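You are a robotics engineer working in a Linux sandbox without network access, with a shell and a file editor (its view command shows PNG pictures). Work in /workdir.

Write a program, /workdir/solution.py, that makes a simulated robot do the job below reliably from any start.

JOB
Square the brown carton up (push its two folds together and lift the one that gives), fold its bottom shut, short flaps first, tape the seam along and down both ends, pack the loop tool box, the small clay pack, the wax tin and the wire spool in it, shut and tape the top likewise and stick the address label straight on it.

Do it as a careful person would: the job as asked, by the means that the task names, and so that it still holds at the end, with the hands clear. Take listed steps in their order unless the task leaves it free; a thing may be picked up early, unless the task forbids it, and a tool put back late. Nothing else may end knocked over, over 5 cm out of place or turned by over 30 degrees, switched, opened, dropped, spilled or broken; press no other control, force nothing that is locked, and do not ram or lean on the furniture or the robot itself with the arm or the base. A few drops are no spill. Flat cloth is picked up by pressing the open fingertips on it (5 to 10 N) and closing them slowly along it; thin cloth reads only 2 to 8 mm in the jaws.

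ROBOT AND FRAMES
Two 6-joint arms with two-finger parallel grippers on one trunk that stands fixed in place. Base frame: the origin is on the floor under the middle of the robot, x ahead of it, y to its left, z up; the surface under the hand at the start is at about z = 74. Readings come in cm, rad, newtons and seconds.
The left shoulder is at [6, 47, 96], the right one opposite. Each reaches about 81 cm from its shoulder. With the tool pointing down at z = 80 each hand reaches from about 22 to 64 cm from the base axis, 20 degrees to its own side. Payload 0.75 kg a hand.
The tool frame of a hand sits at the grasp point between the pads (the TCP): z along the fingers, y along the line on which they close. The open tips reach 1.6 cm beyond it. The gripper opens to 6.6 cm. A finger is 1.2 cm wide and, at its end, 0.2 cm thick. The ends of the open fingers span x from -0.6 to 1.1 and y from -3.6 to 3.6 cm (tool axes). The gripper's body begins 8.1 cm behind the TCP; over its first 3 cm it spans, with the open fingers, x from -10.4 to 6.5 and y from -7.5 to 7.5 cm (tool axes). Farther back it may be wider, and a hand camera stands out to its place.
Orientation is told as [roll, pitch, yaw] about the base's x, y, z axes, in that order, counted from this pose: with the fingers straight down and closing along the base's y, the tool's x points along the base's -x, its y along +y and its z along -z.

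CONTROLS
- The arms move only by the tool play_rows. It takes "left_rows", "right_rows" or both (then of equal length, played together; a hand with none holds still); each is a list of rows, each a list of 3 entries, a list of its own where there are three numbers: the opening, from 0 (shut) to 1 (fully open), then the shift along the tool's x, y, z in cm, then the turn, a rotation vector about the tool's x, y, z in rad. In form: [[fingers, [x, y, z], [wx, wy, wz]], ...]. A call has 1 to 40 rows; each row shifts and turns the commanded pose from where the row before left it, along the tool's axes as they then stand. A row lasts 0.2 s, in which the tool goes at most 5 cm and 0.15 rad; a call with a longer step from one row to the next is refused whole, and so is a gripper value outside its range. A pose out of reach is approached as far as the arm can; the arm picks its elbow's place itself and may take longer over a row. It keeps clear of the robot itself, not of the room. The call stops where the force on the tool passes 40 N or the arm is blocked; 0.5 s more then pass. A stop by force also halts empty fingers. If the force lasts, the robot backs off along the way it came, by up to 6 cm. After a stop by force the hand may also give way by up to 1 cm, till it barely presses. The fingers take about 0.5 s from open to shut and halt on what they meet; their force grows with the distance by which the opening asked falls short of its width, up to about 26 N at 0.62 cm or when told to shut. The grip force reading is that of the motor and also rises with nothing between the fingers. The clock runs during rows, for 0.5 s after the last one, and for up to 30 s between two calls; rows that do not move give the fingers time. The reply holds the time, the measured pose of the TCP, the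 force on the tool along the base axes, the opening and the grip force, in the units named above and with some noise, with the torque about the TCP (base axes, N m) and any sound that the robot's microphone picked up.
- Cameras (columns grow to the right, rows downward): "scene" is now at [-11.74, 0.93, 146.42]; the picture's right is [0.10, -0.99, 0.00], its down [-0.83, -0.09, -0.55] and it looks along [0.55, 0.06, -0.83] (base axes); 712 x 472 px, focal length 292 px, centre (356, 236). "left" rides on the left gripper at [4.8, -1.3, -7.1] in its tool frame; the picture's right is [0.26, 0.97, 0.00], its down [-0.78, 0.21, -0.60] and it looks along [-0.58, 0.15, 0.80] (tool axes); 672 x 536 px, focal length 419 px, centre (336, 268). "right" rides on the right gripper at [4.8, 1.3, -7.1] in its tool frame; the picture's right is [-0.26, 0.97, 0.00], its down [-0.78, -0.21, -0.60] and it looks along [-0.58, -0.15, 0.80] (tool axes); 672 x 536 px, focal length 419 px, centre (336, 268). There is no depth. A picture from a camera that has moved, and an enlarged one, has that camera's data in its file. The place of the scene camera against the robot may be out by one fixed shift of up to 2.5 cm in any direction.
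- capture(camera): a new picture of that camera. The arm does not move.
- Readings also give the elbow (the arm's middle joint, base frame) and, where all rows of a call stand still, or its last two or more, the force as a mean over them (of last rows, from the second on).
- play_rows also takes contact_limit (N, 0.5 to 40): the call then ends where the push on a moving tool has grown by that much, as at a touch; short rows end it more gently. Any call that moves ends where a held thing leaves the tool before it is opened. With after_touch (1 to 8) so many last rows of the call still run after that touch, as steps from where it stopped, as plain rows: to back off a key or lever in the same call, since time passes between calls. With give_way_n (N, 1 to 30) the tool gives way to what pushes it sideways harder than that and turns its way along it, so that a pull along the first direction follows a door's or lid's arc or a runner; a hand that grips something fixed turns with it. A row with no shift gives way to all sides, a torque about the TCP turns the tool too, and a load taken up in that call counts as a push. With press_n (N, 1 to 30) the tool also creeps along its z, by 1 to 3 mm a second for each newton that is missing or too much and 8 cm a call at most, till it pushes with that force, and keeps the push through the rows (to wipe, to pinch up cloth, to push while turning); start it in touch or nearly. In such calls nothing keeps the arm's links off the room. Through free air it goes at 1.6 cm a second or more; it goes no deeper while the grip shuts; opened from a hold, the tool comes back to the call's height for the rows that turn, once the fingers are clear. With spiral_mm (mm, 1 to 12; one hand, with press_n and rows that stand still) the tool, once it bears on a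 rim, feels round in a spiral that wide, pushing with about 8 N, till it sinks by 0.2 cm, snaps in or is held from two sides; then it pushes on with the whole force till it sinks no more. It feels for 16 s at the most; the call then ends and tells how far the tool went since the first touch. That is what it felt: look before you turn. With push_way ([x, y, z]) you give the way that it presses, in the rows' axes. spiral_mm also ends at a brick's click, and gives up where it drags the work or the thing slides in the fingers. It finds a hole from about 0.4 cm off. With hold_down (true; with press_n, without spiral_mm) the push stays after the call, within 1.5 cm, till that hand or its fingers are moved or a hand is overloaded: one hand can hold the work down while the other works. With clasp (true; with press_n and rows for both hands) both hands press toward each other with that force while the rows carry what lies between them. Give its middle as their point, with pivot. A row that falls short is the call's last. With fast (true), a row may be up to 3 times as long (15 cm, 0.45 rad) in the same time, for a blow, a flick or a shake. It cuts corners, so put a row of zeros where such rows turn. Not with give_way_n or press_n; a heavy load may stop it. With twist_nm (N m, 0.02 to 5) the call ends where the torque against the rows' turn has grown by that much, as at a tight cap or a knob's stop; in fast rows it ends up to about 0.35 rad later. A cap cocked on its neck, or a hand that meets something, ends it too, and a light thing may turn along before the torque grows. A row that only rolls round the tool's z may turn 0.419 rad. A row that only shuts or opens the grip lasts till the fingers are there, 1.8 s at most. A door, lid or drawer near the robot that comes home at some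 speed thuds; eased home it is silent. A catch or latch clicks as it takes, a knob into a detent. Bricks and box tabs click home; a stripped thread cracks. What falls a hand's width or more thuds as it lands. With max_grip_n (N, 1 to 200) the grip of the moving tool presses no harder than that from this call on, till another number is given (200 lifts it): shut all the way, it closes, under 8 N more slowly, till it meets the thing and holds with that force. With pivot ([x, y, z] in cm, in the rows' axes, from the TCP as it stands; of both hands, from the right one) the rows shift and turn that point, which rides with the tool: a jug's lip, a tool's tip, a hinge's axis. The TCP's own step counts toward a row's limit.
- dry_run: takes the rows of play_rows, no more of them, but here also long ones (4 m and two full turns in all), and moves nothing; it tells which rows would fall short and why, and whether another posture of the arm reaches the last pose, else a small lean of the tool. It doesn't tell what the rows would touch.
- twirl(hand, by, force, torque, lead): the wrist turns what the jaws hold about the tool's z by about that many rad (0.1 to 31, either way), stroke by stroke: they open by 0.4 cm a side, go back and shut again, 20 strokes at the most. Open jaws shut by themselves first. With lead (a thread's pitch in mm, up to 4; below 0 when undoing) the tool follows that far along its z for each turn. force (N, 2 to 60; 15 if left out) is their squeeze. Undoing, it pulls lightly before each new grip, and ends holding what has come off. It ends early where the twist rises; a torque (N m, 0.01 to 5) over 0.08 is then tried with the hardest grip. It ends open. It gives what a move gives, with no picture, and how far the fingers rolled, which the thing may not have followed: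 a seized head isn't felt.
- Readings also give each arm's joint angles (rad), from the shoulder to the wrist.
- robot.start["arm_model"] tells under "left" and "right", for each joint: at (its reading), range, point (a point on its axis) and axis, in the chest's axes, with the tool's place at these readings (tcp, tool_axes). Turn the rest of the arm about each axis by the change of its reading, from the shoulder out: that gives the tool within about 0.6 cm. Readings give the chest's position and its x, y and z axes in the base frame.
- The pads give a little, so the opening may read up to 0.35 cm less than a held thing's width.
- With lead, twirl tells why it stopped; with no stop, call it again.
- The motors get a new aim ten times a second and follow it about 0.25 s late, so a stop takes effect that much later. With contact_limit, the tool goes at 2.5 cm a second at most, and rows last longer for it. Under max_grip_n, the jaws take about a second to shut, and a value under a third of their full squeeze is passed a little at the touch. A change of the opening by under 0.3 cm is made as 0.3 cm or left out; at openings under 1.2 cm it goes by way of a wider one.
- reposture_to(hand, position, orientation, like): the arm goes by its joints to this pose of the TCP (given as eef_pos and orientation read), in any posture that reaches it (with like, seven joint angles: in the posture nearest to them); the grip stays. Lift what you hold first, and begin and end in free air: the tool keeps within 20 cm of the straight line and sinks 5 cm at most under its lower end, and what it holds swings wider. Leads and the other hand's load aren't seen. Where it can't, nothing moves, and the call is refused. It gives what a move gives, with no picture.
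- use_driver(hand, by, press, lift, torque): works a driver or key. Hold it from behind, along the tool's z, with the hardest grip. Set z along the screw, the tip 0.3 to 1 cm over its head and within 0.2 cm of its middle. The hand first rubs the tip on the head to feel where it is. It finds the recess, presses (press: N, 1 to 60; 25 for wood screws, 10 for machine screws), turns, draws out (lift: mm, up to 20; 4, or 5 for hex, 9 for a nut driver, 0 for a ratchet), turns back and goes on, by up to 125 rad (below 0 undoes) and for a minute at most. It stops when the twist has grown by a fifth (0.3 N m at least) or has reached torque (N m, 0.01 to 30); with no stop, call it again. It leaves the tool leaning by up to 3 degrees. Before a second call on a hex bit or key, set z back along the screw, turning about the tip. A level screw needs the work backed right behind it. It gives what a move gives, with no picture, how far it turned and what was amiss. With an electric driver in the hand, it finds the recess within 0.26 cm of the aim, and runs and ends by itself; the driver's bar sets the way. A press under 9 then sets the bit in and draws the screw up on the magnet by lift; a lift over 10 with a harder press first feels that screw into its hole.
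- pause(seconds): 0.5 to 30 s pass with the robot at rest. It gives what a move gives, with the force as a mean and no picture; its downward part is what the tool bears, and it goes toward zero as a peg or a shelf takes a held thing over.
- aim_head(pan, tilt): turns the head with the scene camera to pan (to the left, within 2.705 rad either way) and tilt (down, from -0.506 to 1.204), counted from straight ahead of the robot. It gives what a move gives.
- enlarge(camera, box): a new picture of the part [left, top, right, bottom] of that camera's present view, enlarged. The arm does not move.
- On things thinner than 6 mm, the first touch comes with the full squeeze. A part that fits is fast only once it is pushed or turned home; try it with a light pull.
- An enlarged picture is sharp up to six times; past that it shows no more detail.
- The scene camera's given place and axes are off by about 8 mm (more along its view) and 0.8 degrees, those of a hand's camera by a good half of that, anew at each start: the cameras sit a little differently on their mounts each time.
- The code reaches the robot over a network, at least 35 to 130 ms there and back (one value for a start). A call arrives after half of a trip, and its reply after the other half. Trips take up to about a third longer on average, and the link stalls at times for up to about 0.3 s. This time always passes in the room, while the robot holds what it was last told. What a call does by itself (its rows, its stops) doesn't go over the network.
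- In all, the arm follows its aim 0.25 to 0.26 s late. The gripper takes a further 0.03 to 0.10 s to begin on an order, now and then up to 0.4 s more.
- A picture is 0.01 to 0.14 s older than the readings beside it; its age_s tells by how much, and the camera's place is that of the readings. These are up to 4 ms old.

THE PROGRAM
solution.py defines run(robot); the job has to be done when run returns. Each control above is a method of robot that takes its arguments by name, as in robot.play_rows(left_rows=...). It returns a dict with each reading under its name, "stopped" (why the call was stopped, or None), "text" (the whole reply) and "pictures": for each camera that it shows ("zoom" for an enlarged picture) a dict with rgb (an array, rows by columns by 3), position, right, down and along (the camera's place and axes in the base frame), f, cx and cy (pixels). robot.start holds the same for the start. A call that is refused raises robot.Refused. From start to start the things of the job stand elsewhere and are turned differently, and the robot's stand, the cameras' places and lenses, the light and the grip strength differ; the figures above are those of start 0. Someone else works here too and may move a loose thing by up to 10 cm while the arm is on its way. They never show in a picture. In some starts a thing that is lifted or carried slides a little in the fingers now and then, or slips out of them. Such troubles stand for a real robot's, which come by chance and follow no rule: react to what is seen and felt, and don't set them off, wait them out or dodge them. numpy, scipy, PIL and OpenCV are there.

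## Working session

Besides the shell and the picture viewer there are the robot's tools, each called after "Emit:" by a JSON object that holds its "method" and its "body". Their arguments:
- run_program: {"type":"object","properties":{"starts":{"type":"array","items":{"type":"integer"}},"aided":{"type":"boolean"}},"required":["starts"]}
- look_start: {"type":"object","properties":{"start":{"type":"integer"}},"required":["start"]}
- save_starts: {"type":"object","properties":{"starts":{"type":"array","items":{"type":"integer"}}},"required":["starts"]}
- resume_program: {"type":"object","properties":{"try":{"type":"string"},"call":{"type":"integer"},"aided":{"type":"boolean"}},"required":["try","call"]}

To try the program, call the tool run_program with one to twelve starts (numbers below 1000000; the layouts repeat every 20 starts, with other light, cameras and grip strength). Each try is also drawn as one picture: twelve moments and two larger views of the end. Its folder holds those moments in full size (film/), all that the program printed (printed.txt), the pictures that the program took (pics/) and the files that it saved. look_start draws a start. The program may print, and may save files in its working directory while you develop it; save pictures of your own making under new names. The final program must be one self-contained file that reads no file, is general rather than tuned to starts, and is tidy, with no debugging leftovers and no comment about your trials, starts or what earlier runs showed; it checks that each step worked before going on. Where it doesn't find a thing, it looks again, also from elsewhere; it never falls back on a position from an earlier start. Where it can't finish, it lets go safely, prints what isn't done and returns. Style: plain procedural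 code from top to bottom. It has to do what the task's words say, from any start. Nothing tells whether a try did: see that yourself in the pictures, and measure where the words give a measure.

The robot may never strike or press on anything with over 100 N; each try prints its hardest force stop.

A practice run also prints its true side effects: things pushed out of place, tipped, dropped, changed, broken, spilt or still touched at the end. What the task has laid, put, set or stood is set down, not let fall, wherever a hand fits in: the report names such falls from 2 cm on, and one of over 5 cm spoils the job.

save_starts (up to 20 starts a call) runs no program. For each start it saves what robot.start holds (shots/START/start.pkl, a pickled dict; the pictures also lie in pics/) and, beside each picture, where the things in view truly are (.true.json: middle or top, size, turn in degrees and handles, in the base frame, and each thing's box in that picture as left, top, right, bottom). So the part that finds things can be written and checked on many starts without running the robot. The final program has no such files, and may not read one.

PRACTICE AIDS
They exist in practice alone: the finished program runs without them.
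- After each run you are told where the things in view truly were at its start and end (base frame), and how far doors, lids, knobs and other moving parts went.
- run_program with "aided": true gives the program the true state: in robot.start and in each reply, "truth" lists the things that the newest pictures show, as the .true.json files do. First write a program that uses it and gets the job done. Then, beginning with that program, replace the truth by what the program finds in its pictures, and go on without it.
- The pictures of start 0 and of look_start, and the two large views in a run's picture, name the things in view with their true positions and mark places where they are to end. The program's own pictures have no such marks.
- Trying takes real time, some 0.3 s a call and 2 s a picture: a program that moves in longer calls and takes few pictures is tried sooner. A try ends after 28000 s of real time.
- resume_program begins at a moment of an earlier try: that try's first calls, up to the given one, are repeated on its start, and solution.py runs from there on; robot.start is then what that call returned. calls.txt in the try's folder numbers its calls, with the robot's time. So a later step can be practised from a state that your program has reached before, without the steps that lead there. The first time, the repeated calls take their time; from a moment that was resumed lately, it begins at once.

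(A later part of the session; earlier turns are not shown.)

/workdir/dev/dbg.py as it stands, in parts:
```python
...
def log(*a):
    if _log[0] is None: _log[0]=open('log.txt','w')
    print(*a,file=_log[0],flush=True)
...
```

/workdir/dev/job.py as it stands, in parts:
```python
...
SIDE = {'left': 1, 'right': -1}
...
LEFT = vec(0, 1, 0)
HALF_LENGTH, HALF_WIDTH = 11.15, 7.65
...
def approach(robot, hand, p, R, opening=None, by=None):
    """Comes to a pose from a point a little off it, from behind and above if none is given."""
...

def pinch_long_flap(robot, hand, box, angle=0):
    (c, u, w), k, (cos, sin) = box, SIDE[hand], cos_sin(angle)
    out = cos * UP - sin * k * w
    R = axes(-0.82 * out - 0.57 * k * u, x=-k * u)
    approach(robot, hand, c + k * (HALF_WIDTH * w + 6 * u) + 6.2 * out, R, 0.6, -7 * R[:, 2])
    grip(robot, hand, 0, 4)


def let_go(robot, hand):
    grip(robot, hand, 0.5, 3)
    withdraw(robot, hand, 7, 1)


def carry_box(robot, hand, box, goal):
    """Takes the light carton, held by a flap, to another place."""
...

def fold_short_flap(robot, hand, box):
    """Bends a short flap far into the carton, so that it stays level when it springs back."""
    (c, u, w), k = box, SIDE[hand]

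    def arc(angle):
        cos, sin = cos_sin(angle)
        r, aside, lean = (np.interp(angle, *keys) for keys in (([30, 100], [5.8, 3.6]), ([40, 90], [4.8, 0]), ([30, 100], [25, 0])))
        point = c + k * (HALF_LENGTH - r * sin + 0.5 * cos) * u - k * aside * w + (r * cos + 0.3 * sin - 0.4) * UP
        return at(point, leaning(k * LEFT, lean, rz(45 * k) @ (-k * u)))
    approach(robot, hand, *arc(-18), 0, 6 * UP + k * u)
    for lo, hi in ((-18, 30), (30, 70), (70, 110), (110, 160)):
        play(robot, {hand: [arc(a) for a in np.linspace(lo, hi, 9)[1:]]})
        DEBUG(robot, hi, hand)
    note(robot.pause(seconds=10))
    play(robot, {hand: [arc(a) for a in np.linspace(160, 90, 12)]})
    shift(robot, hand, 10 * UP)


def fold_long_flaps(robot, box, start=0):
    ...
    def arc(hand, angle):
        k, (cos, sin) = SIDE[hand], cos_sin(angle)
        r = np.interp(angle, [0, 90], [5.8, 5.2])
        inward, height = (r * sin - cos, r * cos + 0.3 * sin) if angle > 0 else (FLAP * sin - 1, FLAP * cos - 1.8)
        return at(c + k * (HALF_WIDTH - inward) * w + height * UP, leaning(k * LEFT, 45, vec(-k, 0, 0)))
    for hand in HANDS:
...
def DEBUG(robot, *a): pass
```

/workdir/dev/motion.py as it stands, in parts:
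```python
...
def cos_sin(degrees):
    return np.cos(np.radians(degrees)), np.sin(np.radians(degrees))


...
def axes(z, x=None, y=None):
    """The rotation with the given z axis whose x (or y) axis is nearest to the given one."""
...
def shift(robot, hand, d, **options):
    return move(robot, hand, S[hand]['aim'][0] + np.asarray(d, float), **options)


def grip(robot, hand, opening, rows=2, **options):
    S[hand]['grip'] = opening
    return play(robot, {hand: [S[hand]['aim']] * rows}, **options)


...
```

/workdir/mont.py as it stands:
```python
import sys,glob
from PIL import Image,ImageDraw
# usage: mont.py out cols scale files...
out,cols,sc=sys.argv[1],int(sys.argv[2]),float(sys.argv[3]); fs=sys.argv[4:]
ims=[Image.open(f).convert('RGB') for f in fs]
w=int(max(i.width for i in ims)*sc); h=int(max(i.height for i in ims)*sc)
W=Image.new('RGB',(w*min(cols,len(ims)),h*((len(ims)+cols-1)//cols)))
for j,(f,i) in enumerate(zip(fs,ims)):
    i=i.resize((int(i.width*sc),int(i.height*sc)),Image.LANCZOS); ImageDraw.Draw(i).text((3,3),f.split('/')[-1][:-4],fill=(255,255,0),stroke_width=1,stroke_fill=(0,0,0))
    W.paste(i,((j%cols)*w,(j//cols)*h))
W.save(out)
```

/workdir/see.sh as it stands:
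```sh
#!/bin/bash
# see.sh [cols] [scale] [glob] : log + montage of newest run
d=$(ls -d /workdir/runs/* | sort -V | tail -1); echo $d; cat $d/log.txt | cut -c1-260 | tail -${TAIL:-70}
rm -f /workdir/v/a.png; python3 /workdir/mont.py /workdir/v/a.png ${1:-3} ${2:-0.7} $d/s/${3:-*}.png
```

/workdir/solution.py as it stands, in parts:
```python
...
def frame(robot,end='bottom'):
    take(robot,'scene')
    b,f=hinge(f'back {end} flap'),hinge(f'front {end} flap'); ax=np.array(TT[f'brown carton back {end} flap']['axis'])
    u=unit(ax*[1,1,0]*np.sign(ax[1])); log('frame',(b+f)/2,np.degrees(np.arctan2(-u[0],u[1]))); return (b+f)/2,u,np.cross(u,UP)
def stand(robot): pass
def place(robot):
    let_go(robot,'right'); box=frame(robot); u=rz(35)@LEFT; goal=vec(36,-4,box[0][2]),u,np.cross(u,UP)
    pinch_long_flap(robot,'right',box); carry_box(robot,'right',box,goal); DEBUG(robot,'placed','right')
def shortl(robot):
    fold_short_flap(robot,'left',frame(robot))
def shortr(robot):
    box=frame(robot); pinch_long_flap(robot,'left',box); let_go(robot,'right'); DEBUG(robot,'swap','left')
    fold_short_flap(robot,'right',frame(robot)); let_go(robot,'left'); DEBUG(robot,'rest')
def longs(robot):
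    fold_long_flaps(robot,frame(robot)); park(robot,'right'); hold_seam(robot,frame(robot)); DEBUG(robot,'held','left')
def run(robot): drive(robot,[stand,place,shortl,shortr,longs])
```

Emit:
{"method": "resume_program", "body": {"try": "036_start6", "call": 142, "aided": true}}

```text
start 6: the program ran to its end; ended at 365 s after 92 calls; force stops 2, the hardest at 43 N; side effects: none; picture: runs/053_start6/film.png
truly, at the start (base frame, cm): brown carton middle [43.0, -10.7, 74.2], turned -80.0 degrees; loop tool box middle [42.2, 18.3, 75.2], turned 100.0 degrees; brown carton inside top [38.9, -11.4, 81.8], turned -80.0 degrees; small clay pack middle [31.9, 14.1, 75.6], turned -54.0 degrees; wax tin middle [39.5, 36.2, 75.3], turned -137.0 degrees; wire spool middle [30.4, 30.6, 75.7], turned 36.0 degrees; address label middle [55.0, 20.1, 81.5], turned -83.0 degrees; brown carton left bottom flap middle [34.3, -8.7, 74.8], turned to 0.0 degrees (shut 90.0, open 0.0); lid middle [41.0, 47.5, 84.6], turned -90.0 degrees; brown carton front bottom flap middle [34.5, -12.2, 74.2], turned to 0.0 degrees (shut 90.0, open 0.0); brown carton left wall middle [42.4, -7.2, 74.8], turned to 2.0 degrees (shut 90.0, open 0.0); brown carton left top flap middle [50.5, -5.8, 74.8], turned to 0.0 degrees (shut 90.0, open 0.0); brown carton front top flap middle [51.5, -9.2, 74.2], turned to 0.0 degrees (shut 90.0, open 0.0); shellac tub middle [41.0, 47.5, 79.4], turned -90.0 degrees; brown carton back bottom flap middle [37.1, -27.0, 75.1], turned to 0.0 degrees (shut 90.0, open 0.0); brown carton back wall middle [45.6, -25.5, 75.1], turned to 178.0 degrees (shut 90.0, open 0.0)
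truly, at the end (base frame, cm): brown carton middle [22.6, 2.5, 86.4], turned -102.0 degrees; loop tool box middle [42.2, 18.4, 75.2], turned 100.0 degrees; small clay pack middle [32.0, 16.1, 75.6], turned -51.0 degrees; wax tin middle [39.5, 36.2, 75.3], turned -137.0 degrees; wire spool middle [30.4, 30.6, 75.7], turned 36.0 degrees; address label middle [55.0, 20.1, 81.5], turned -83.0 degrees; brown carton back bottom flap middle [33.4, -8.2, 95.0], turned to 1.2 degrees (shut 90.0, open 0.0); brown carton left bottom flap middle [30.4, 8.1, 94.6], turned to -1.0 degrees (shut 90.0, open 0.0); brown carton front bottom flap middle [22.5, 2.5, 95.0], turned to -0.6 degrees (shut 90.0, open 0.0); brown carton back wall middle [33.5, -8.2, 86.4], turned to 123.9 degrees (shut 90.0, open 0.0); brown carton left wall middle [30.3, 8.1, 86.4], turned to 56.1 degrees (shut 90.0, open 0.0); brown carton right bottom flap middle [25.6, -13.8, 94.6], turned to -0.6 degrees (shut 90.0, open 0.0); brown carton right wall middle [25.7, -13.8, 86.4], turned to 56.1 degrees (shut 90.0, open 0.0); brown carton back top flap middle [33.4, -8.2, 77.8], turned to 1.0 degrees (shut 90.0, open 0.0); brown carton front top flap middle [22.6, 2.5, 77.8], turned to 0.7 degrees (shut 90.0, open 0.0); brown carton right top flap middle [25.7, -13.7, 78.2], turned to 0.3 degrees (shut 90.0, open 0.0)
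truly, parts that move: brown carton left bottom flap turns from 90 (shut) to 0 (open) degrees: 0 at the start, -4.6 to 6.3 on the way, -1 at the end; brown carton front bottom flap turns from 90 (shut) to 0 (open) degrees: 0 at the start, -2.6 to 1.9 on the way, -0.6 at the end; brown carton left wall turns from 90 (shut) to 0 (open) degrees: 2 at the start, 2 to 135 on the way, 56.1 at the end; brown carton left top flap turns from 90 (shut) to 0 (open) degrees: 0 at the start, 0 to 0.4 on the way, 0.4 at the end; brown carton front top flap turns from 90 (shut) to 0 (open) degrees: 0 at the start, -1.4 to 2.9 on the way, 0.7 at the end; brown carton back bottom flap turns from 90 (shut) to 0 (open) degrees: 0 at the start, -7.2 to 1.8 on the way, 1.2 at the end; brown carton back wall turns from 90 (shut) to 0 (open) degrees: 178 at the start, 45 to 178 on the way, 123.9 at the end; brown carton back top flap turns from 90 (shut) to 0 (open) degrees: 0 at the start, -0.3 to 1.6 on the way, 1 at the end
```

```bash
cd /workdir && ./see.sh 4 0.55
```

```text
/workdir/runs/053_start6
frame [ 36.75 -12.4   91.2 ] 15.004920382860224
placed r tip [ 32.6 -12.3  96.4] e [0.1 0.1 0.1] er [ 1.  0. -0.] F [ 2. -2. 13.] w 0.24 q [0.6 0.2 1.7 0.6 1.3 1.4]
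placed bb=0 fb=0 lb=0 rb=0 ft=0 rt=0 bw=99 lw=81 rw=81 ([34.8, -3.6, 90.6], -56.0)
== done place call 156 t 211.0
frame [36.45 -4.35 91.2 ] 34.47921568612564
30 l tip [27.9  0.5 96.1] e [0.3 0.4 0.1] er [ 0. -0.  0.] F [-5. 15.  0.] w 0.0 q [ 1.   0.3  1.5  0.3  1.  -2.4]
30 bb=0 fb=-3 lb=6 rb=0 ft=-1 lt=0 bw=136 lw=44 rw=44 ([35.0, -3.5, 90.6], -55.0)
70 l tip [31.   0.4 93. ] e [0.1 0.1 0.4] er [-0. -0. -0.] F [-4.  7. -1.] w 0.0 q [ 1.   0.5  1.3  0.1  1.2 -2.3]
70 bb=0 fb=-1 lb=3 rb=0 ft=0 lt=0 bw=142 lw=38 rw=38 ([34.8, -3.6, 90.6], -55.0)
110 l tip [32.4  2.  90.1] e [0.2 0.1 0.2] er [-0. -0. -0.] F [ 3. -0.  3.] w 0.0 q [ 1.   0.6  1.1 -0.   1.4 -2.3]
110 bb=0 fb=-0 lb=3 rb=0 ft=0 lt=0 bw=137 lw=43 rw=43 ([34.8, -3.6, 90.6], -55.0)
160 l tip [31.8  3.  89.5] e [ 0.6 -0.4  2. ] er [-2. -1.  1.] F [ 7. -7. 12.] w 0.0 q [ 1.   0.5  1.3 -0.   1.3 -2.3]
160 bb=0 fb=0 lb=-4 rb=0 ft=1 lt=0 bw=136 lw=44 rw=44 ([34.7, -3.6, 90.6], -55.0)
== done shortl call 173 t 246.6
frame [36.8  -5.7  91.25] 34.80401175271321
swap l tip [40.2  2.5 96.7] e [-0.1 -0.2  0.4] er [-0.  1.  0.] F [ 1. -0. -0.] w 0.24 q [0.9 0.3 1.5 0.1 0.7 3. ]
swap bb=-2 fb=-0 lb=1 rb=0 bt=-0 lt=0 bw=108 lw=72 rw=72 ([34.9, -3.5, 90.7], -56.0)
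frame [36.95 -5.4  91.35] 34.00749241973228
  [188] STOP stopped in row 2 (right hand): the force on the tool passed its limit at 42 N (the readings are from after the stop); the commanded pose is now the me
30 r tip [ 46.5 -10.4  97.5] e [ 0.7 -0.5  1.4] er [ 0. -2. -1.] F [ 5. -4.  2.] w 0.0 q [0.6 0.4 1.2 0.4 1.2 2.3]
30 bb=-6 fb=-0 lb=1 rb=11 bt=1 rt=0 bw=135 lw=45 rw=45 ([34.6, 3.0, 90.9], -49.0)
70 r tip [42.6 -9.6 95.1] e [0.1 0.5 2.3] er [ 2. -2.  0.] F [3. 1. 2.] w 0.0 q [0.7 0.5 1.3 0.1 1.3 2.5]
70 bb=-2 fb=-0 lb=1 rb=3 bt=1 rt=0 bw=148 lw=32 rw=32 ([35.8, 7.0, 91.0], -55.0)
110 r tip [ 41.7 -11.1  92.7] e [0.5 0.5 2.6] er [ 2. -3. -0.] F [ 2. -0. 12.] w 0.0 q [ 0.8  0.5  1.3 -0.   1.3  2.6]
110 bb=-2 fb=-0 lb=1 rb=4 bt=2 rt=0 bw=143 lw=37 rw=37 ([35.3, 5.8, 90.9], -54.0)
160 r tip [ 42.7 -12.8  89.5] e [0.4 0.4 1.8] er [ 1. -2.  0.] F [0. 0. 4.] w 0.0 q [ 0.8  0.5  1.3 -0.   1.3  2.5]
160 bb=-1 fb=-0 lb=1 rb=2 bt=1 rt=0 bw=140 lw=40 rw=40 ([35.1, 4.9, 90.9], -55.0)
rest l tip [ 38.    5.9 101.8] e [ 0.1 -0.1 -1.3] er [1. 1. 0.] F [ 4. -4.  0.] w 3.33 q [0.9 0.2 1.6 0.1 0.8 3.1]
rest r tip [ 41.  -11.3 102.7] e [-0.1  0.1  1.4] er [ 1. -2. -0.] F [-2. -2. -3.] w 0.0 q [0.8 0.4 1.  0.  1.6 2.5]
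rest bb=-1 fb=-0 lb=1 rb=1 lt=0 rt=0 bw=122 lw=58 rw=58 ([34.7, 0.7, 90.6], -56.0)
== done shortr call 202 t 299.0
frame [36.95 -2.95 91.2 ] 33.530469667133104
20 l tip [42.9  0.9 96.9] e [0.4 0.2 0.2] er [-0. -0.  0.] F [ 8. -4. -1.] w 0.0 q [0.7 0.5 1.4 0.8 0.9 0.3]
20 r tip [31.3 -6.8 96.4] e [-0.1 -0.2 -0.2] er [-1.  0.  0.] F [-7. -4. -1.] w 0.0 q [ 0.8  0.1  1.9  0.9  0.7 -2.9]
20 bb=2 fb=2 lb=1 rb=1 bt=1 ft=0 bw=125 lw=55 rw=55 ([34.8, 1.3, 90.6], -56.0)
60 l tip [40.3 -0.8 94.8] e [0.5 0.2 0.7] er [-0. -0.  0.] F [ 2. -0.  2.] w 0.0 q [0.8 0.5 1.4 0.8 0.8 0.3]
60 r tip [33.9 -4.9 94.3] e [-0.1 -0.   0.2] er [0. 0. 0.] F [-5. -4.  0.] w 0.0 q [ 0.8  0.2  1.9  0.9  0.7 -3. ]
60 bb=2 fb=2 lb=-0 rb=-0 bt=1 ft=0 bw=157 lw=23 rw=23 ([35.4, 4.6, 90.6], -47.0)
  [215] TEXT ['right hand out of reach, approached as far as the arm can: row 4 (row 4: joint 6 at its end (1 is at the shoulder); short by 0.6 cm and 0.017 rad)']
103 l tip [39.5 -1.4 92.3] e [0. 0. 0.] er [0. 0. 0.] F [ 0. -0.  2.] w 0.0 q [0.8 0.5 1.5 0.8 0.7 0.3]
103 r tip [35.  -4.6 92.9] e [0. 0. 0.] er [0. 0. 0.] F [-0.  1.  2.] w 0.0 q [ 0.8  0.3  1.8  0.9  0.7 -3. ]
103 bb=2 fb=2 lb=-0 rb=-1 bt=1 ft=0 bw=166 lw=14 rw=14 ([36.0, 5.5, 90.6], -47.0)
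  [220] TEXT ['right hand out of reach, approached as far as the arm can: row 1 (row 1: joint 6 at its end (1 is at the shoulder); short by 1.9 cm and 0.017 rad)']
frame [38.05 -6.25 91.2 ] 51.519801751656985
  [233] STOP stopped in row 10 (left hand): the force on the tool passed its limit at 43 N (the readings are from after the stop); the commanded pose is now the me
held l tip [33.2 -1.5 94.3] e [0. 0. 0.] er [0. 0. 0.] F [-1.  3.  0.] w 4.64 q [ 1.2  0.3  1.8 -0.9  0.5 -1.9]
held bb=1 fb=-1 lb=-1 rb=-1 bt=1 lt=0 bw=124 lw=56 rw=56 ([30.1, 1.0, 90.6], -102.0)
== done longs call 234 t 364.4
```

View /workdir/v/a.png

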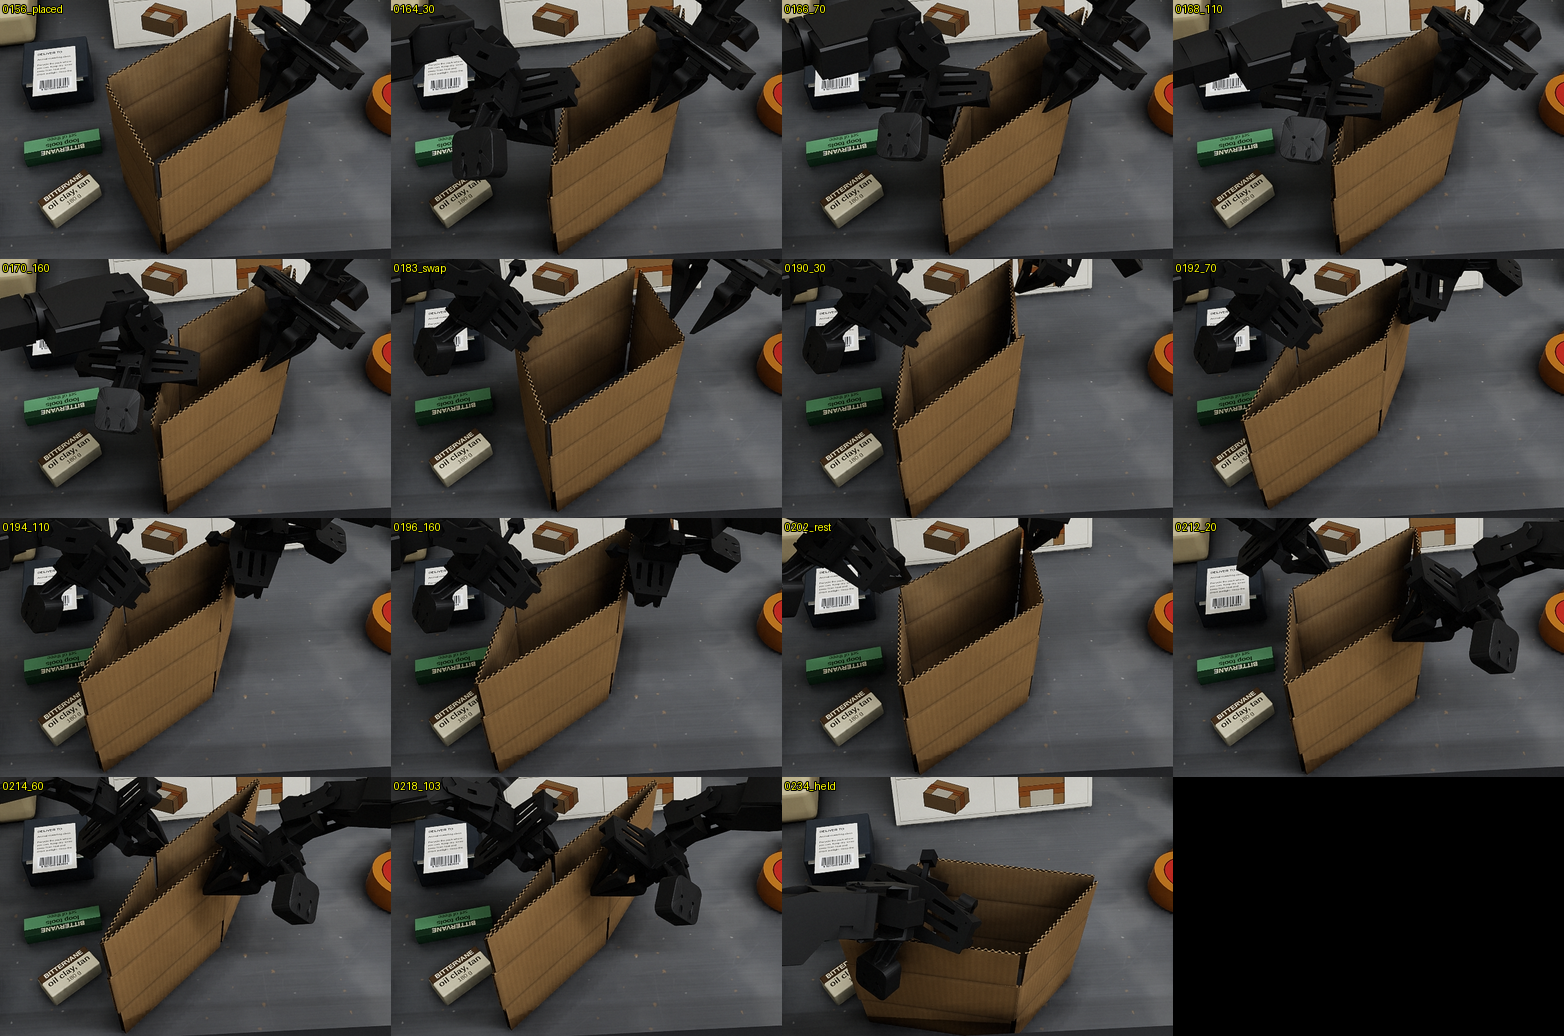

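```bash
cd /workdir && grep -v " tip " runs/037_start6/log.txt | cut -c1-150; grep -n "SK=\|sweep(robot" runs/037_start6/solution.py;  grep -v " tip " runs/041_start6/log.txt | cut -c1-150
```

```text
slack [np.float64(0.41), np.float64(0.35), np.float64(-0.25), np.float64(-0.25), np.float64(-0.25), np.float64(-0.25)] [0.93 0.33 1.5  0.25 0.84 2.64]
30 bb=-0 fb=1 lb=21 rb=0 bt=0 lt=0 bw=83 lw=97 rw=97 ([36.5, -15.2, 90.6], -75.0)
80 bb=-1 fb=1 lb=58 rb=0 bt=1 lt=0 bw=88 lw=92 rw=92 ([36.2, -14.1, 90.6], -75.0)
105 bb=-1 fb=1 lb=90 rb=0 bt=1 lt=0 bw=91 lw=89 rw=89 ([36.0, -13.3, 90.6], -75.0)
130 bb=-0 fb=1 lb=101 rb=0 bt=1 lt=0 bw=91 lw=89 rw=89 ([36.1, -13.4, 90.6], -75.0)
90 bb=-0 fb=1 lb=61 rb=0 bt=1 lt=0 bw=91 lw=89 rw=89 ([36.1, -13.4, 90.6], -75.0)
rest bb=-0 fb=1 lb=52 rb=0 bt=1 lt=0 bw=91 lw=89 rw=89 ([36.1, -13.4, 90.6], -75.0)
== done short1 call 158 t 209.2
pinch [1.17 0.47 1.37 0.16 0.62 2.9 ]
slack [np.float64(0.74), np.float64(0.81), np.float64(0.82), np.float64(0.83), np.float64(0.87), np.float64(0.8)] [0.27 0.1  1.83 0.55 1.26 1.4 ]
30 bb=-0 fb=0 lb=52 rb=26 ft=1 rt=0 bw=87 lw=93 rw=93 ([36.1, -13.5, 90.6], -75.0)
80 bb=-0 fb=-0 lb=52 rb=73 bt=1 ft=1 rt=0 bw=88 lw=92 ([36.1, -13.5, 90.6], -75.0)
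105 bb=-0 fb=-0 lb=52 rb=88 bt=1 ft=1 lt=0 bw=88 lw=92 ([36.1, -13.5, 90.6], -75.0)
130 bb=-0 fb=0 lb=52 rb=109 bt=1 ft=2 lt=0 bw=90 lw=90 ([36.0, -13.6, 90.6], -76.0)
90 bb=-0 fb=0 lb=52 rb=86 bt=1 ft=2 lt=0 bw=92 lw=88 ([36.0, -13.6, 90.6], -76.0)
rest bb=-0 fb=0 lb=52 rb=56 ft=2 rt=0 bw=92 lw=88 rw=88 ([36.0, -13.7, 90.6], -76.0)
== done short2 call 182 t 240.3
44:def sweep(robot,hand,Hh,d,keys,tag):
51:SK=[(-15,5.8,30),(30,5.6,30),(80,4,5),(105,3,0),(130,3,0),(90,3,0)]
54:    sweep(robot,'left',c+11*u+1.8*v-.4*UP,-u,SK,'l')
65:    sweep(robot,'right',c-11*u-1.8*v-.4*UP,u,SK,'r')
110 bb=-0 fb=0 lb=52 rb=105 bt=1 rt=0 bw=92 lw=88 rw=88 ([36.0, -13.7, 90.6], -76.0)
130 bb=-0 fb=0 lb=52 rb=125 bt=1 rt=0 bw=92 lw=88 rw=88 ([36.0, -13.7, 90.6], -76.0)
145 bb=-0 fb=0 lb=52 rb=137 bt=1 rt=0 bw=93 lw=87 rw=87 ([36.0, -13.7, 90.6], -76.0)
160 bb=-0 fb=-0 lb=52 rb=148 bt=1 rt=0 bw=93 lw=87 rw=87 ([36.0, -13.7, 90.6], -76.0)
rest bb=-0 fb=-0 lb=52 rb=113 ft=1 lt=0 bw=93 lw=87 rw=87 ([36.1, -13.7, 90.6], -76.0)
110 bb=-0 fb=0 lb=99 rb=92 bt=2 ft=0 lt=0 bw=93 lw=87 ([36.0, -13.4, 90.6], -79.0)
130 bb=-0 fb=0 lb=128 rb=92 bt=2 ft=0 lt=0 bw=93 lw=87 ([36.0, -13.4, 90.6], -79.0)
145 bb=-0 fb=0 lb=136 rb=92 bt=2 ft=0 lt=0 bw=93 lw=87 ([35.9, -12.3, 91.2], -79.0)
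160 bb=-0 fb=0 lb=139 rb=92 bt=2 ft=0 lt=0 bw=93 lw=87 ([35.6, -10.8, 92.0], -79.0)
rest bb=-0 fb=0 lb=84 rb=92 ft=0 lt=0 bw=93 lw=87 rw=87 ([35.6, -11.5, 90.6], -79.0)
== done over call 221 t 313.6
pinch [0.54 0.43 1.36 0.53 1.21 1.76]
pinched bb=-0 fb=0 lb=84 rb=92 bt=1 rt=0 bw=93 lw=87 rw=87 ([35.5, -11.5, 90.6], -79.0)
0.7063763237879547
15 bb=11 fb=0 lb=84 rb=92 bt=1 rt=0 bw=93 lw=87 rw=87 ([35.2, -11.6, 90.7], -79.0)
0.33620218825043424
30 bb=26 fb=0 lb=84 rb=92 bt=1 rt=0 bw=93 lw=87 rw=87 ([35.0, -11.6, 90.7], -79.0)
-0.015427266048429061
45 bb=41 fb=-2 lb=84 rb=92 bt=1 rt=0 bw=93 lw=87 rw=87 ([34.9, -11.7, 90.7], -79.0)
== done long1 call 234 t 329.4
```

```bash
cd /workdir
python3 - <<'E'
s=open('dev/job.py').read()
a=s.index('def pinch_long_flap'); b=s.index('def let_go')
s=s[:a]+'''def handy(hand, p, R):
    """The same grasp with the hand turned over, where that keeps the last joint off its end."""
    return R @ rz(180) if abs(ik(hand, p, R)[5]) > 2.5 else R


def pinch_long_flap(robot, hand, box, side, angle=0):
    """Takes hold of the far (1) or near (-1) long flap at the hand's own end."""
    (c, u, w), k, (cos, sin) = box, SIDE[hand], cos_sin(angle)
    out = cos * UP - sin * side * w
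    p = c + side * HALF_WIDTH * w + 6 * k * u + 6.2 * out
    R = handy(hand, p, axes(-0.82 * out - 0.57 * k * u, x=-k * u))
    approach(robot, hand, p, R, 0.6, -7 * R[:, 2])
    grip(robot, hand, 0, 4)


'''+s[b:]
s=s.replace("def fold_short_flap(robot, hand, box):","def fold_short_flap(robot, hand, box, held):").replace("- k * aside * w","+ held * aside * w").replace("vec(-k, 0, 0)","vec(-1, 0, 0)")
open('dev/job.py','w').write(s)
s=open('solution.py').read()
a=s.index('def place'); b=s.index('def longs')
s=s[:a]+'''def place(robot):
    box=frame(robot); u=rz(35)@LEFT; goal=vec(36,-4,box[0][2]),u,np.cross(u,UP)
    pinch_long_flap(robot,'left',box,-1); let_go(robot,'right'); shift(robot,'right',-5*box[1]+3*UP); carry_box(robot,'left',box,goal); DEBUG(robot,'placed','left')
def shortr(robot):
    fold_short_flap(robot,'right',frame(robot),-1)
def shortl(robot):
    box=frame(robot); pinch_long_flap(robot,'right',box,-1); let_go(robot,'left'); DEBUG(robot,'swap','right')
    fold_short_flap(robot,'left',frame(robot),-1); let_go(robot,'right'); DEBUG(robot,'rest')
'''+s[b:].replace('shortl,shortr','shortr,shortl')
open('solution.py','w').write(s)
E
```

```text
(no output)
```

Emit:
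{"method": "resume_program", "body": {"try": "036_start6", "call": 142, "aided": true}}

```text
start 6: the program ran to its end; ended at 350 s after 85 calls; force stops 1, the hardest at 45 N; side effects: kit carton left bottom is still touched; kit carton front bottom is still touched; picture: runs/054_start6/film.png
truly, at the start (base frame, cm): brown carton middle [43.0, -10.7, 74.2], turned -80.0 degrees; loop tool box middle [42.2, 18.3, 75.2], turned 100.0 degrees; brown carton inside top [38.9, -11.4, 81.8], turned -80.0 degrees; small clay pack middle [31.9, 14.1, 75.6], turned -54.0 degrees; wax tin middle [39.5, 36.2, 75.3], turned -137.0 degrees; wire spool middle [30.4, 30.6, 75.7], turned 36.0 degrees; address label middle [55.0, 20.1, 81.5], turned -83.0 degrees; brown carton left bottom flap middle [34.3, -8.7, 74.8], turned to 0.0 degrees (shut 90.0, open 0.0); lid middle [41.0, 47.5, 84.6], turned -90.0 degrees; brown carton front bottom flap middle [34.5, -12.2, 74.2], turned to 0.0 degrees (shut 90.0, open 0.0); brown carton left wall middle [42.4, -7.2, 74.8], turned to 2.0 degrees (shut 90.0, open 0.0); brown carton left top flap middle [50.5, -5.8, 74.8], turned to 0.0 degrees (shut 90.0, open 0.0); brown carton front top flap middle [51.5, -9.2, 74.2], turned to 0.0 degrees (shut 90.0, open 0.0); shellac tub middle [41.0, 47.5, 79.4], turned -90.0 degrees; brown carton back bottom flap middle [37.1, -27.0, 75.1], turned to 0.0 degrees (shut 90.0, open 0.0); brown carton back wall middle [45.6, -25.5, 75.1], turned to 178.0 degrees (shut 90.0, open 0.0)
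truly, at the end (base frame, cm): brown carton middle [25.6, -8.9, 86.4], turned -63.0 degrees; loop tool box middle [42.2, 18.4, 75.2], turned 100.0 degrees; brown carton inside top [32.2, -5.5, 91.0], turned -63.0 degrees; small clay pack middle [31.3, 17.1, 75.6], turned -55.0 degrees; wax tin middle [39.5, 36.2, 75.3], turned -137.0 degrees; wire spool middle [30.4, 30.6, 75.7], turned 36.0 degrees; address label middle [55.0, 20.1, 81.5], turned -83.0 degrees; brown carton left bottom flap middle [27.6, -1.3, 94.9], turned to -2.8 degrees (shut 90.0, open 0.0); brown carton front bottom flap middle [25.1, -9.2, 95.0], turned to -2.2 degrees (shut 90.0, open 0.0); brown carton left wall middle [27.9, -1.3, 86.7], turned to 43.7 degrees (shut 90.0, open 0.0); brown carton back bottom flap middle [39.9, -13.7, 95.6], turned to -3.0 degrees (shut 90.0, open 0.0); brown carton left top flap middle [28.3, -1.1, 78.4], turned to 0.3 degrees (shut 90.0, open 0.0); brown carton back wall middle [40.1, -13.6, 86.9], turned to 136.3 degrees (shut 90.0, open 0.0); brown carton front top flap middle [26.0, -8.7, 77.8], turned to -0.7 degrees (shut 90.0, open 0.0); brown carton right bottom flap middle [37.6, -21.0, 94.9], turned to 6.6 degrees (shut 90.0, open 0.0); brown carton right wall middle [37.9, -21.2, 86.7], turned to 43.7 degrees (shut 90.0, open 0.0)
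truly, parts that move: brown carton left bottom flap turns from 90 (shut) to 0 (open) degrees: 0 at the start, -6.6 to 9.5 on the way, -2.8 at the end; brown carton front bottom flap turns from 90 (shut) to 0 (open) degrees: 0 at the start, -2.2 to 3.2 on the way, -2.2 at the end; brown carton left wall turns from 90 (shut) to 0 (open) degrees: 2 at the start, 2 to 100.1 on the way, 43.7 at the end; brown carton left top flap turns from 90 (shut) to 0 (open) degrees: 0 at the start, 0 to 1.5 on the way, 0.3 at the end; brown carton front top flap turns from 90 (shut) to 0 (open) degrees: 0 at the start, -5.3 to 3.2 on the way, -0.7 at the end; brown carton back bottom flap turns from 90 (shut) to 0 (open) degrees: 0 at the start, -4.6 to 0 on the way, -3 at the end; brown carton back wall turns from 90 (shut) to 0 (open) degrees: 178 at the start, 79.9 to 178 on the way, 136.3 at the end; brown carton right bottom flap turns from 90 (shut) to 0 (open) degrees: 0 at the start, 0 to 26.9 on the way, 6.6 at the end
```

```bash
cd /workdir && ./see.sh 4 0.55
```

```text
/workdir/runs/054_start6
frame [ 36.8  -12.4   91.25] 15.004920382860224
placed l tip [26.7 -4.  95.9] e [ 0.   0.  -0.1] er [-0.  0.  0.] F [ 0. -7.  1.] w 0.24 q [ 1.2  0.3  1.6 -0.3  0.7  0.4]
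placed bb=0 fb=0 lb=0 rb=0 ft=1 lt=0 bw=103 lw=77 rw=77 ([34.9, -3.7, 90.6], -56.0)
== done place call 155 t 210.7
frame [36.75 -4.95 91.2 ] 34.00749241973228
30 r tip [ 38.  -15.2  95.8] e [ 0.4 -0.3 -0.2] er [-0. -0. -1.] F [ 3. -3.  3.] w 0.0 q [0.6 0.2 1.7 0.4 1.  2.2]
30 bb=0 fb=0 lb=0 rb=12 ft=1 rt=0 bw=96 lw=84 rw=84 ([35.0, -3.3, 90.6], -55.0)
70 r tip [ 40.  -12.8  93.3] e [ 0.8 -0.9  0.6] er [-0. -1. -2.] F [ -2. -12.   3.] w 0.0 q [0.7 0.3 1.5 0.1 1.2 2.5]
70 bb=0 fb=0 lb=0 rb=23 ft=-2 lt=1 rt=0 bw=86 lw=94 rw=94 
110 r tip [ 41.9 -11.7  91. ] e [ 0.8 -0.4  1.1] er [ 0. -2. -1.] F [ 5. -3. 14.] w 0.0 q [ 0.8  0.5  1.3 -0.   1.3  2.6]
110 bb=0 fb=-2 lb=0 rb=27 bt=2 ft=-1 rt=0 bw=82 lw=98 rw=98 
160 r tip [ 42.4 -11.3  90.8] e [0.2 1.4 3.3] er [ 3. -3. -0.] F [ 2.  7. 35.] w 0.0 q [ 0.8  0.5  1.3 -0.   1.3  2.5]
160 bb=0 fb=-1 lb=0 rb=26 bt=6 ft=-5 rt=0 bw=83 lw=97 rw=97 
== done shortr call 170 t 245.0
frame [35.1  -1.75 91.25] 35.60453398043311
swap r tip [ 31.9 -10.3  96.3] e [ 0.2 -0.1 -0.1] er [-0. -0.  0.] F [-4. -4.  0.] w 0.24 q [0.7 0.3 1.6 0.6 1.3 1.4]
swap bb=0 fb=-1 lb=0 rb=13 ft=-1 rt=0 bw=85 lw=95 rw=95 ([35.0, -3.1, 90.8], -54.0)
frame [35.55 -2.2  91.35] 35.60453398043311
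30 l tip [26.5  2.3 96.2] e [-0.1  0.2  0.1] er [ 0. -0.  0.] F [-6. 10.  1.] w 0.0 q [ 1.1  0.2  1.6  0.3  0.9 -2.3]
30 bb=-2 fb=-1 lb=10 rb=13 ft=-1 lt=1 bw=109 lw=71 rw=71 ([35.3, -3.3, 90.7], -54.0)
70 l tip [30.   2.7 93.1] e [0.1 0.3 0.3] er [-0. -1.  0.] F [-6.  9.  1.] w 0.0 q [ 1.   0.4  1.4  0.1  1.2 -2.3]
70 bb=-4 fb=-1 lb=6 rb=11 ft=-1 lt=1 bw=125 lw=55 rw=55 ([35.6, -3.4, 90.7], -55.0)
110 l tip [31.6  4.2 90.1] e [0.4 0.2 0.1] er [ 0. -1.  1.] F [ 1. -1.  3.] w 0.0 q [ 1.   0.5  1.3 -0.   1.3 -2.2]
110 bb=-5 fb=-0 lb=4 rb=10 ft=-1 lt=1 bw=128 lw=52 rw=52 ([35.2, -3.2, 90.7], -55.0)
160 l tip [30.7  5.4 89.5] e [ 0.6 -0.   1.8] er [-2. -2.  2.] F [ 9. -6. 12.] w 0.0 q [ 1.   0.5  1.4 -0.   1.2 -2.2]
160 bb=-4 fb=1 lb=-6 rb=10 ft=3 lt=0 bw=126 lw=54 rw=54 ([34.7, -3.0, 90.7], -52.0)
rest l tip [ 31.6   3.7 101.1] e [ 0.3  0.  -0.2] er [-0. -0.  1.] F [-2.  3. -3.] w 0.0 q [ 1.   0.5  1.   0.   1.6 -2.3]
rest r tip [ 34.  -13.5 102.7] e [-0.  -0.1 -0.3] er [-1.  0.  0.] F [ 0. -0. -3.] w 3.33 q [0.6 0.2 1.5 0.6 1.5 1.5]
rest bb=-2 fb=-0 lb=1 rb=10 ft=0 lt=0 bw=116 lw=64 rw=64 ([35.4, -4.2, 90.6], -56.0)
== done shortl call 200 t 295.0
frame [37.6 -7.  91.2] 33.530469667133104
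20 l tip [43.9 -2.8 96.5] e [ 0.8  0.5 -0.1] er [ 0. -0.  1.] F [ 8. -4. -0.] w 0.0 q [0.7 0.6 1.2 0.7 0.9 0.5]
20 r tip [ 31.8 -10.7  96.5] e [-0.3 -0.  -0.1] er [-0.  0.  0.] F [-6. -4. -1.] w 0.0 q [0.7 0.  2.  0.9 0.8 0.1]
20 bb=-3 fb=3 lb=1 rb=10 bt=0 ft=0 bw=122 lw=58 rw=58 ([35.0, -3.1, 90.6], -53.0)
60 l tip [40.9 -4.8 94.3] e [0.4 0.3 0.2] er [-0. -0.  1.] F [ 5. -2.  0.] w 0.0 q [0.8 0.6 1.3 0.7 0.8 0.4]
60 r tip [34.5 -8.8 94.2] e [-0.2  0.1  0.1] er [-0.  0.  0.] F [-6. -5.  0.] w 0.0 q [0.7 0.2 1.9 1.  0.8 0. ]
60 bb=-3 fb=3 lb=-1 rb=4 bt=0 rt=0 bw=158 lw=22 rw=22 ([33.8, 2.9, 90.6], -48.0)
103 l tip [39.9 -5.7 91.1] e [0.3 0.  0.8] er [-1.  0.  1.] F [0. 1. 6.] w 0.0 q [0.8 0.6 1.3 0.8 0.7 0.4]
103 r tip [35.5 -8.3 90.5] e [-0.1 -0.   0.2] er [ 0. -0.  0.] F [1. 1. 3.] w 0.0 q [ 0.7  0.3  1.9  1.1  0.7 -0.1]
103 bb=-3 fb=2 lb=-1 rb=4 bt=-0 rt=0 bw=168 lw=12 rw=12 ([34.5, 4.1, 90.6], -49.0)
frame [36.6 -8.5 91.2] 43.78112476486871
  [226] STOP stopped in row 9 (left hand): the force on the tool passed its limit at 45 N (the readings are from after the stop); the commanded pose is now the mea
held l tip [31.  -3.6 93.9] e [0. 0. 0.] er [0. 0. 0.] F [-0.  2.  2.] w 4.15 q [ 1.2  0.3  1.8 -0.8  0.4 -2.1]
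held bb=-3 fb=-2 lb=-3 rb=7 ft=-1 lt=0 bw=136 lw=44 rw=44 ([32.2, -5.5, 91.0], -63.0)
== done longs call 227 t 350.1
```

View /workdir/v/a.png

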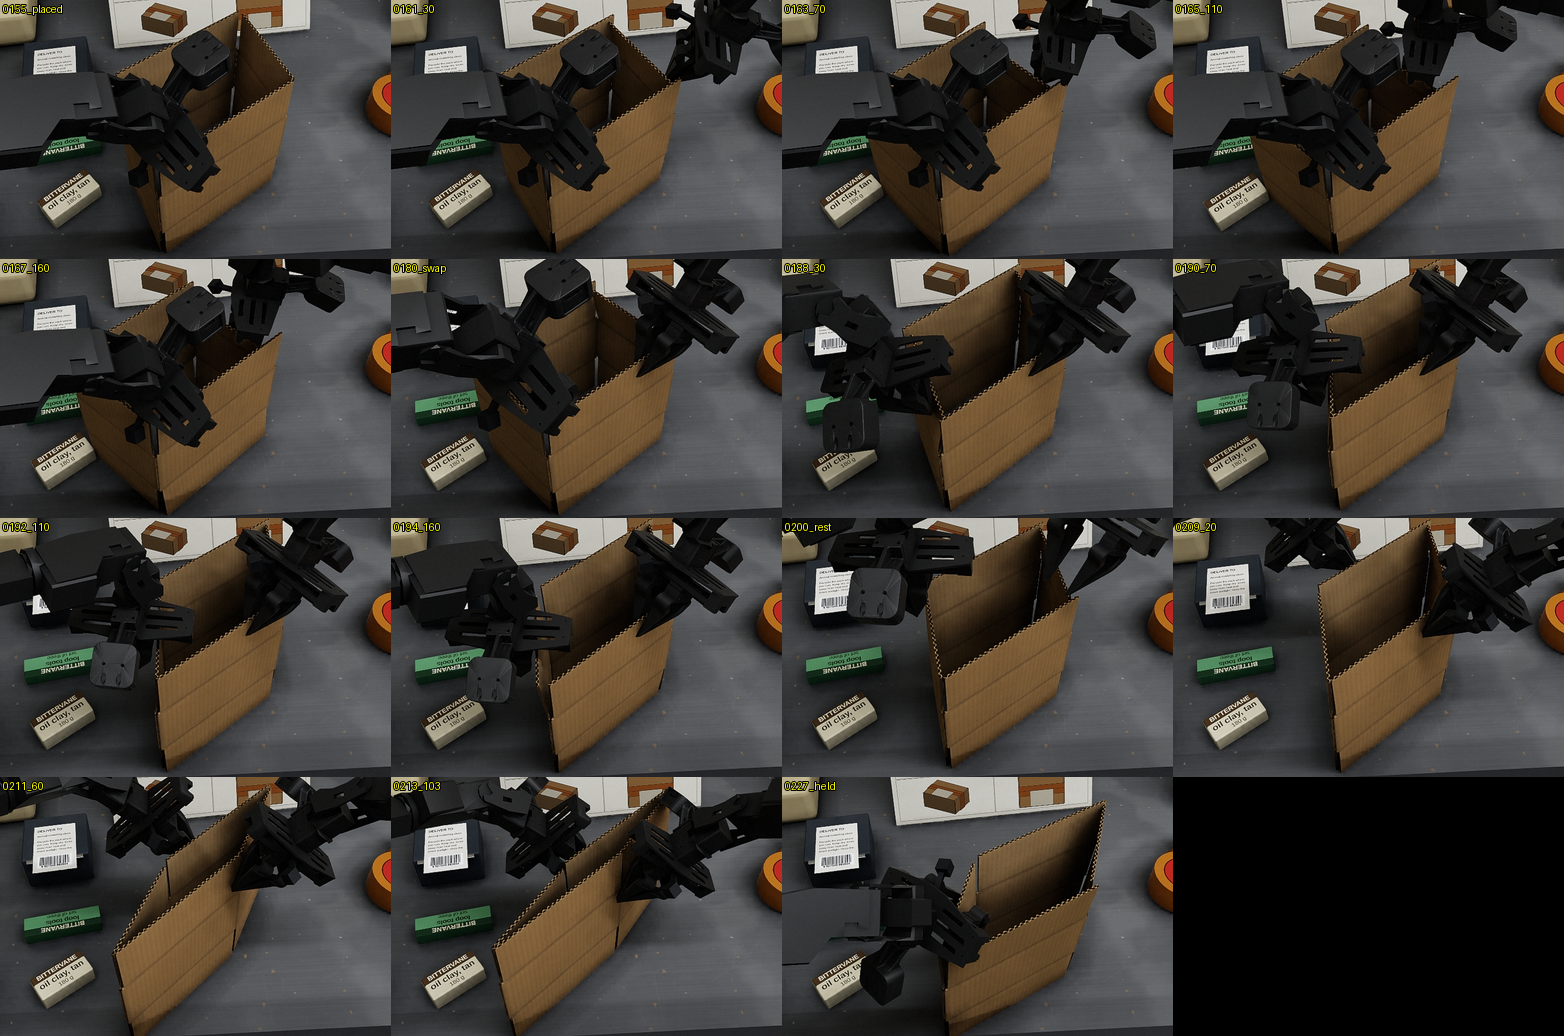

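```bash
cd /workdir && python3 - <<'E'
s=open('dev/job.py').read()
s=s.replace("(([30, 100], [5.8, 3.6]), ([40, 90], [4.8, 0]), ([30, 100], [25, 0]))","(([50, 110], [6, 3.6]), ([55, 95], [5.2, 0]), ([30, 100], [25, 0]))")
s=s.replace("r * sin + 0.5 * cos) * u","r * sin + 0.2 * cos) * u").replace("approach(robot, hand, *arc(-18), 0, 6 * UP + k * u)","approach(robot, hand, *arc(-22), 0, 6 * UP + k * u)").replace("((-18, 30)","((-22, 30)")
open('dev/job.py','w').write(s)
s=open('solution.py').read()
s=s.replace("log('frame',(b+f)/2,np.degrees(np.arctan2(-u[0],u[1]))); return (b+f)/2,u,np.cross(u,UP)","w=np.cross(u,UP); c=min(b,f,key=lambda p:p@w)+7.65*w; log('frame',c,np.degrees(np.arctan2(-u[0],u[1]))); return c,u,w")
open('solution.py','w').write(s)
E
```

```text
(no output)
```

Emit:
{"method": "resume_program", "body": {"try": "036_start6", "call": 142, "aided": true}}

```text
start 6: the program ran to its end; ended at 343 s after 80 calls; force stops 1, the hardest at 40 N; side effects: kit carton left bottom is still touched; picture: runs/055_start6/film.png
truly, at the start (base frame, cm): brown carton middle [43.0, -10.7, 74.2], turned -80.0 degrees; loop tool box middle [42.2, 18.3, 75.2], turned 100.0 degrees; brown carton inside top [38.9, -11.4, 81.8], turned -80.0 degrees; small clay pack middle [31.9, 14.1, 75.6], turned -54.0 degrees; wax tin middle [39.5, 36.2, 75.3], turned -137.0 degrees; wire spool middle [30.4, 30.6, 75.7], turned 36.0 degrees; address label middle [55.0, 20.1, 81.5], turned -83.0 degrees; brown carton left bottom flap middle [34.3, -8.7, 74.8], turned to 0.0 degrees (shut 90.0, open 0.0); lid middle [41.0, 47.5, 84.6], turned -90.0 degrees; brown carton front bottom flap middle [34.5, -12.2, 74.2], turned to 0.0 degrees (shut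 90.0, open 0.0); brown carton left wall middle [42.4, -7.2, 74.8], turned to 2.0 degrees (shut 90.0, open 0.0); brown carton left top flap middle [50.5, -5.8, 74.8], turned to 0.0 degrees (shut 90.0, open 0.0); brown carton front top flap middle [51.5, -9.2, 74.2], turned to 0.0 degrees (shut 90.0, open 0.0); shellac tub middle [41.0, 47.5, 79.4], turned -90.0 degrees; brown carton back bottom flap middle [37.1, -27.0, 75.1], turned to 0.0 degrees (shut 90.0, open 0.0); brown carton back wall middle [45.6, -25.5, 75.1], turned to 178.0 degrees (shut 90.0, open 0.0)
truly, at the end (base frame, cm): brown carton middle [32.7, -5.2, 86.4], turned -61.0 degrees; loop tool box middle [42.2, 18.4, 75.2], turned 100.0 degrees; brown carton inside top [39.4, -1.4, 90.6], turned -61.0 degrees; small clay pack middle [32.0, 16.2, 75.6], turned -50.0 degrees; wax tin middle [39.5, 36.2, 75.3], turned -137.0 degrees; wire spool middle [30.4, 30.6, 75.7], turned 36.0 degrees; address label middle [55.0, 20.1, 81.5], turned -83.0 degrees; brown carton left bottom flap middle [35.8, 4.8, 89.9], turned to 103.2 degrees (shut 90.0, open 0.0); brown carton left wall middle [34.0, 8.1, 86.4], turned to 88.2 degrees (shut 90.0, open 0.0); brown carton back bottom flap middle [46.2, 1.9, 95.0], turned to 1.5 degrees (shut 90.0, open 0.0); brown carton front bottom flap middle [32.8, -5.1, 95.0], turned to 1.4 degrees (shut 90.0, open 0.0); brown carton back wall middle [46.3, 2.0, 86.4], turned to 91.8 degrees (shut 90.0, open 0.0); brown carton left top flap middle [34.0, 8.1, 78.1], turned to 0.6 degrees (shut 90.0, open 0.0); brown carton back top flap middle [46.0, 1.8, 77.8], turned to 5.6 degrees (shut 90.0, open 0.0); brown carton front top flap middle [32.7, -5.2, 77.8], turned to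 -0.4 degrees (shut 90.0, open 0.0); brown carton right bottom flap middle [44.5, -10.3, 94.4], turned to 18.4 degrees (shut 90.0, open 0.0)
truly, parts that move: brown carton left bottom flap turns from 90 (shut) to 0 (open) degrees: 0 at the start, 0 to 103.7 on the way, 103.2 at the end; brown carton front bottom flap turns from 90 (shut) to 0 (open) degrees: 0 at the start, -6.2 to 3.1 on the way, 1.4 at the end; brown carton left wall turns from 90 (shut) to 0 (open) degrees: 2 at the start, 2 to 104.1 on the way, 88.2 at the end; brown carton left top flap turns from 90 (shut) to 0 (open) degrees: 0 at the start, 0 to 0.6 on the way, 0.6 at the end; brown carton front top flap turns from 90 (shut) to 0 (open) degrees: 0 at the start, -6.3 to 1.8 on the way, -0.4 at the end; brown carton back bottom flap turns from 90 (shut) to 0 (open) degrees: 0 at the start, -2.2 to 2.3 on the way, 1.5 at the end; brown carton back wall turns from 90 (shut) to 0 (open) degrees: 178 at the start, 75.9 to 178 on the way, 91.8 at the end; brown carton right bottom flap turns from 90 (shut) to 0 (open) degrees: 0 at the start, 0 to 38.6 on the way, 18.4 at the end
```

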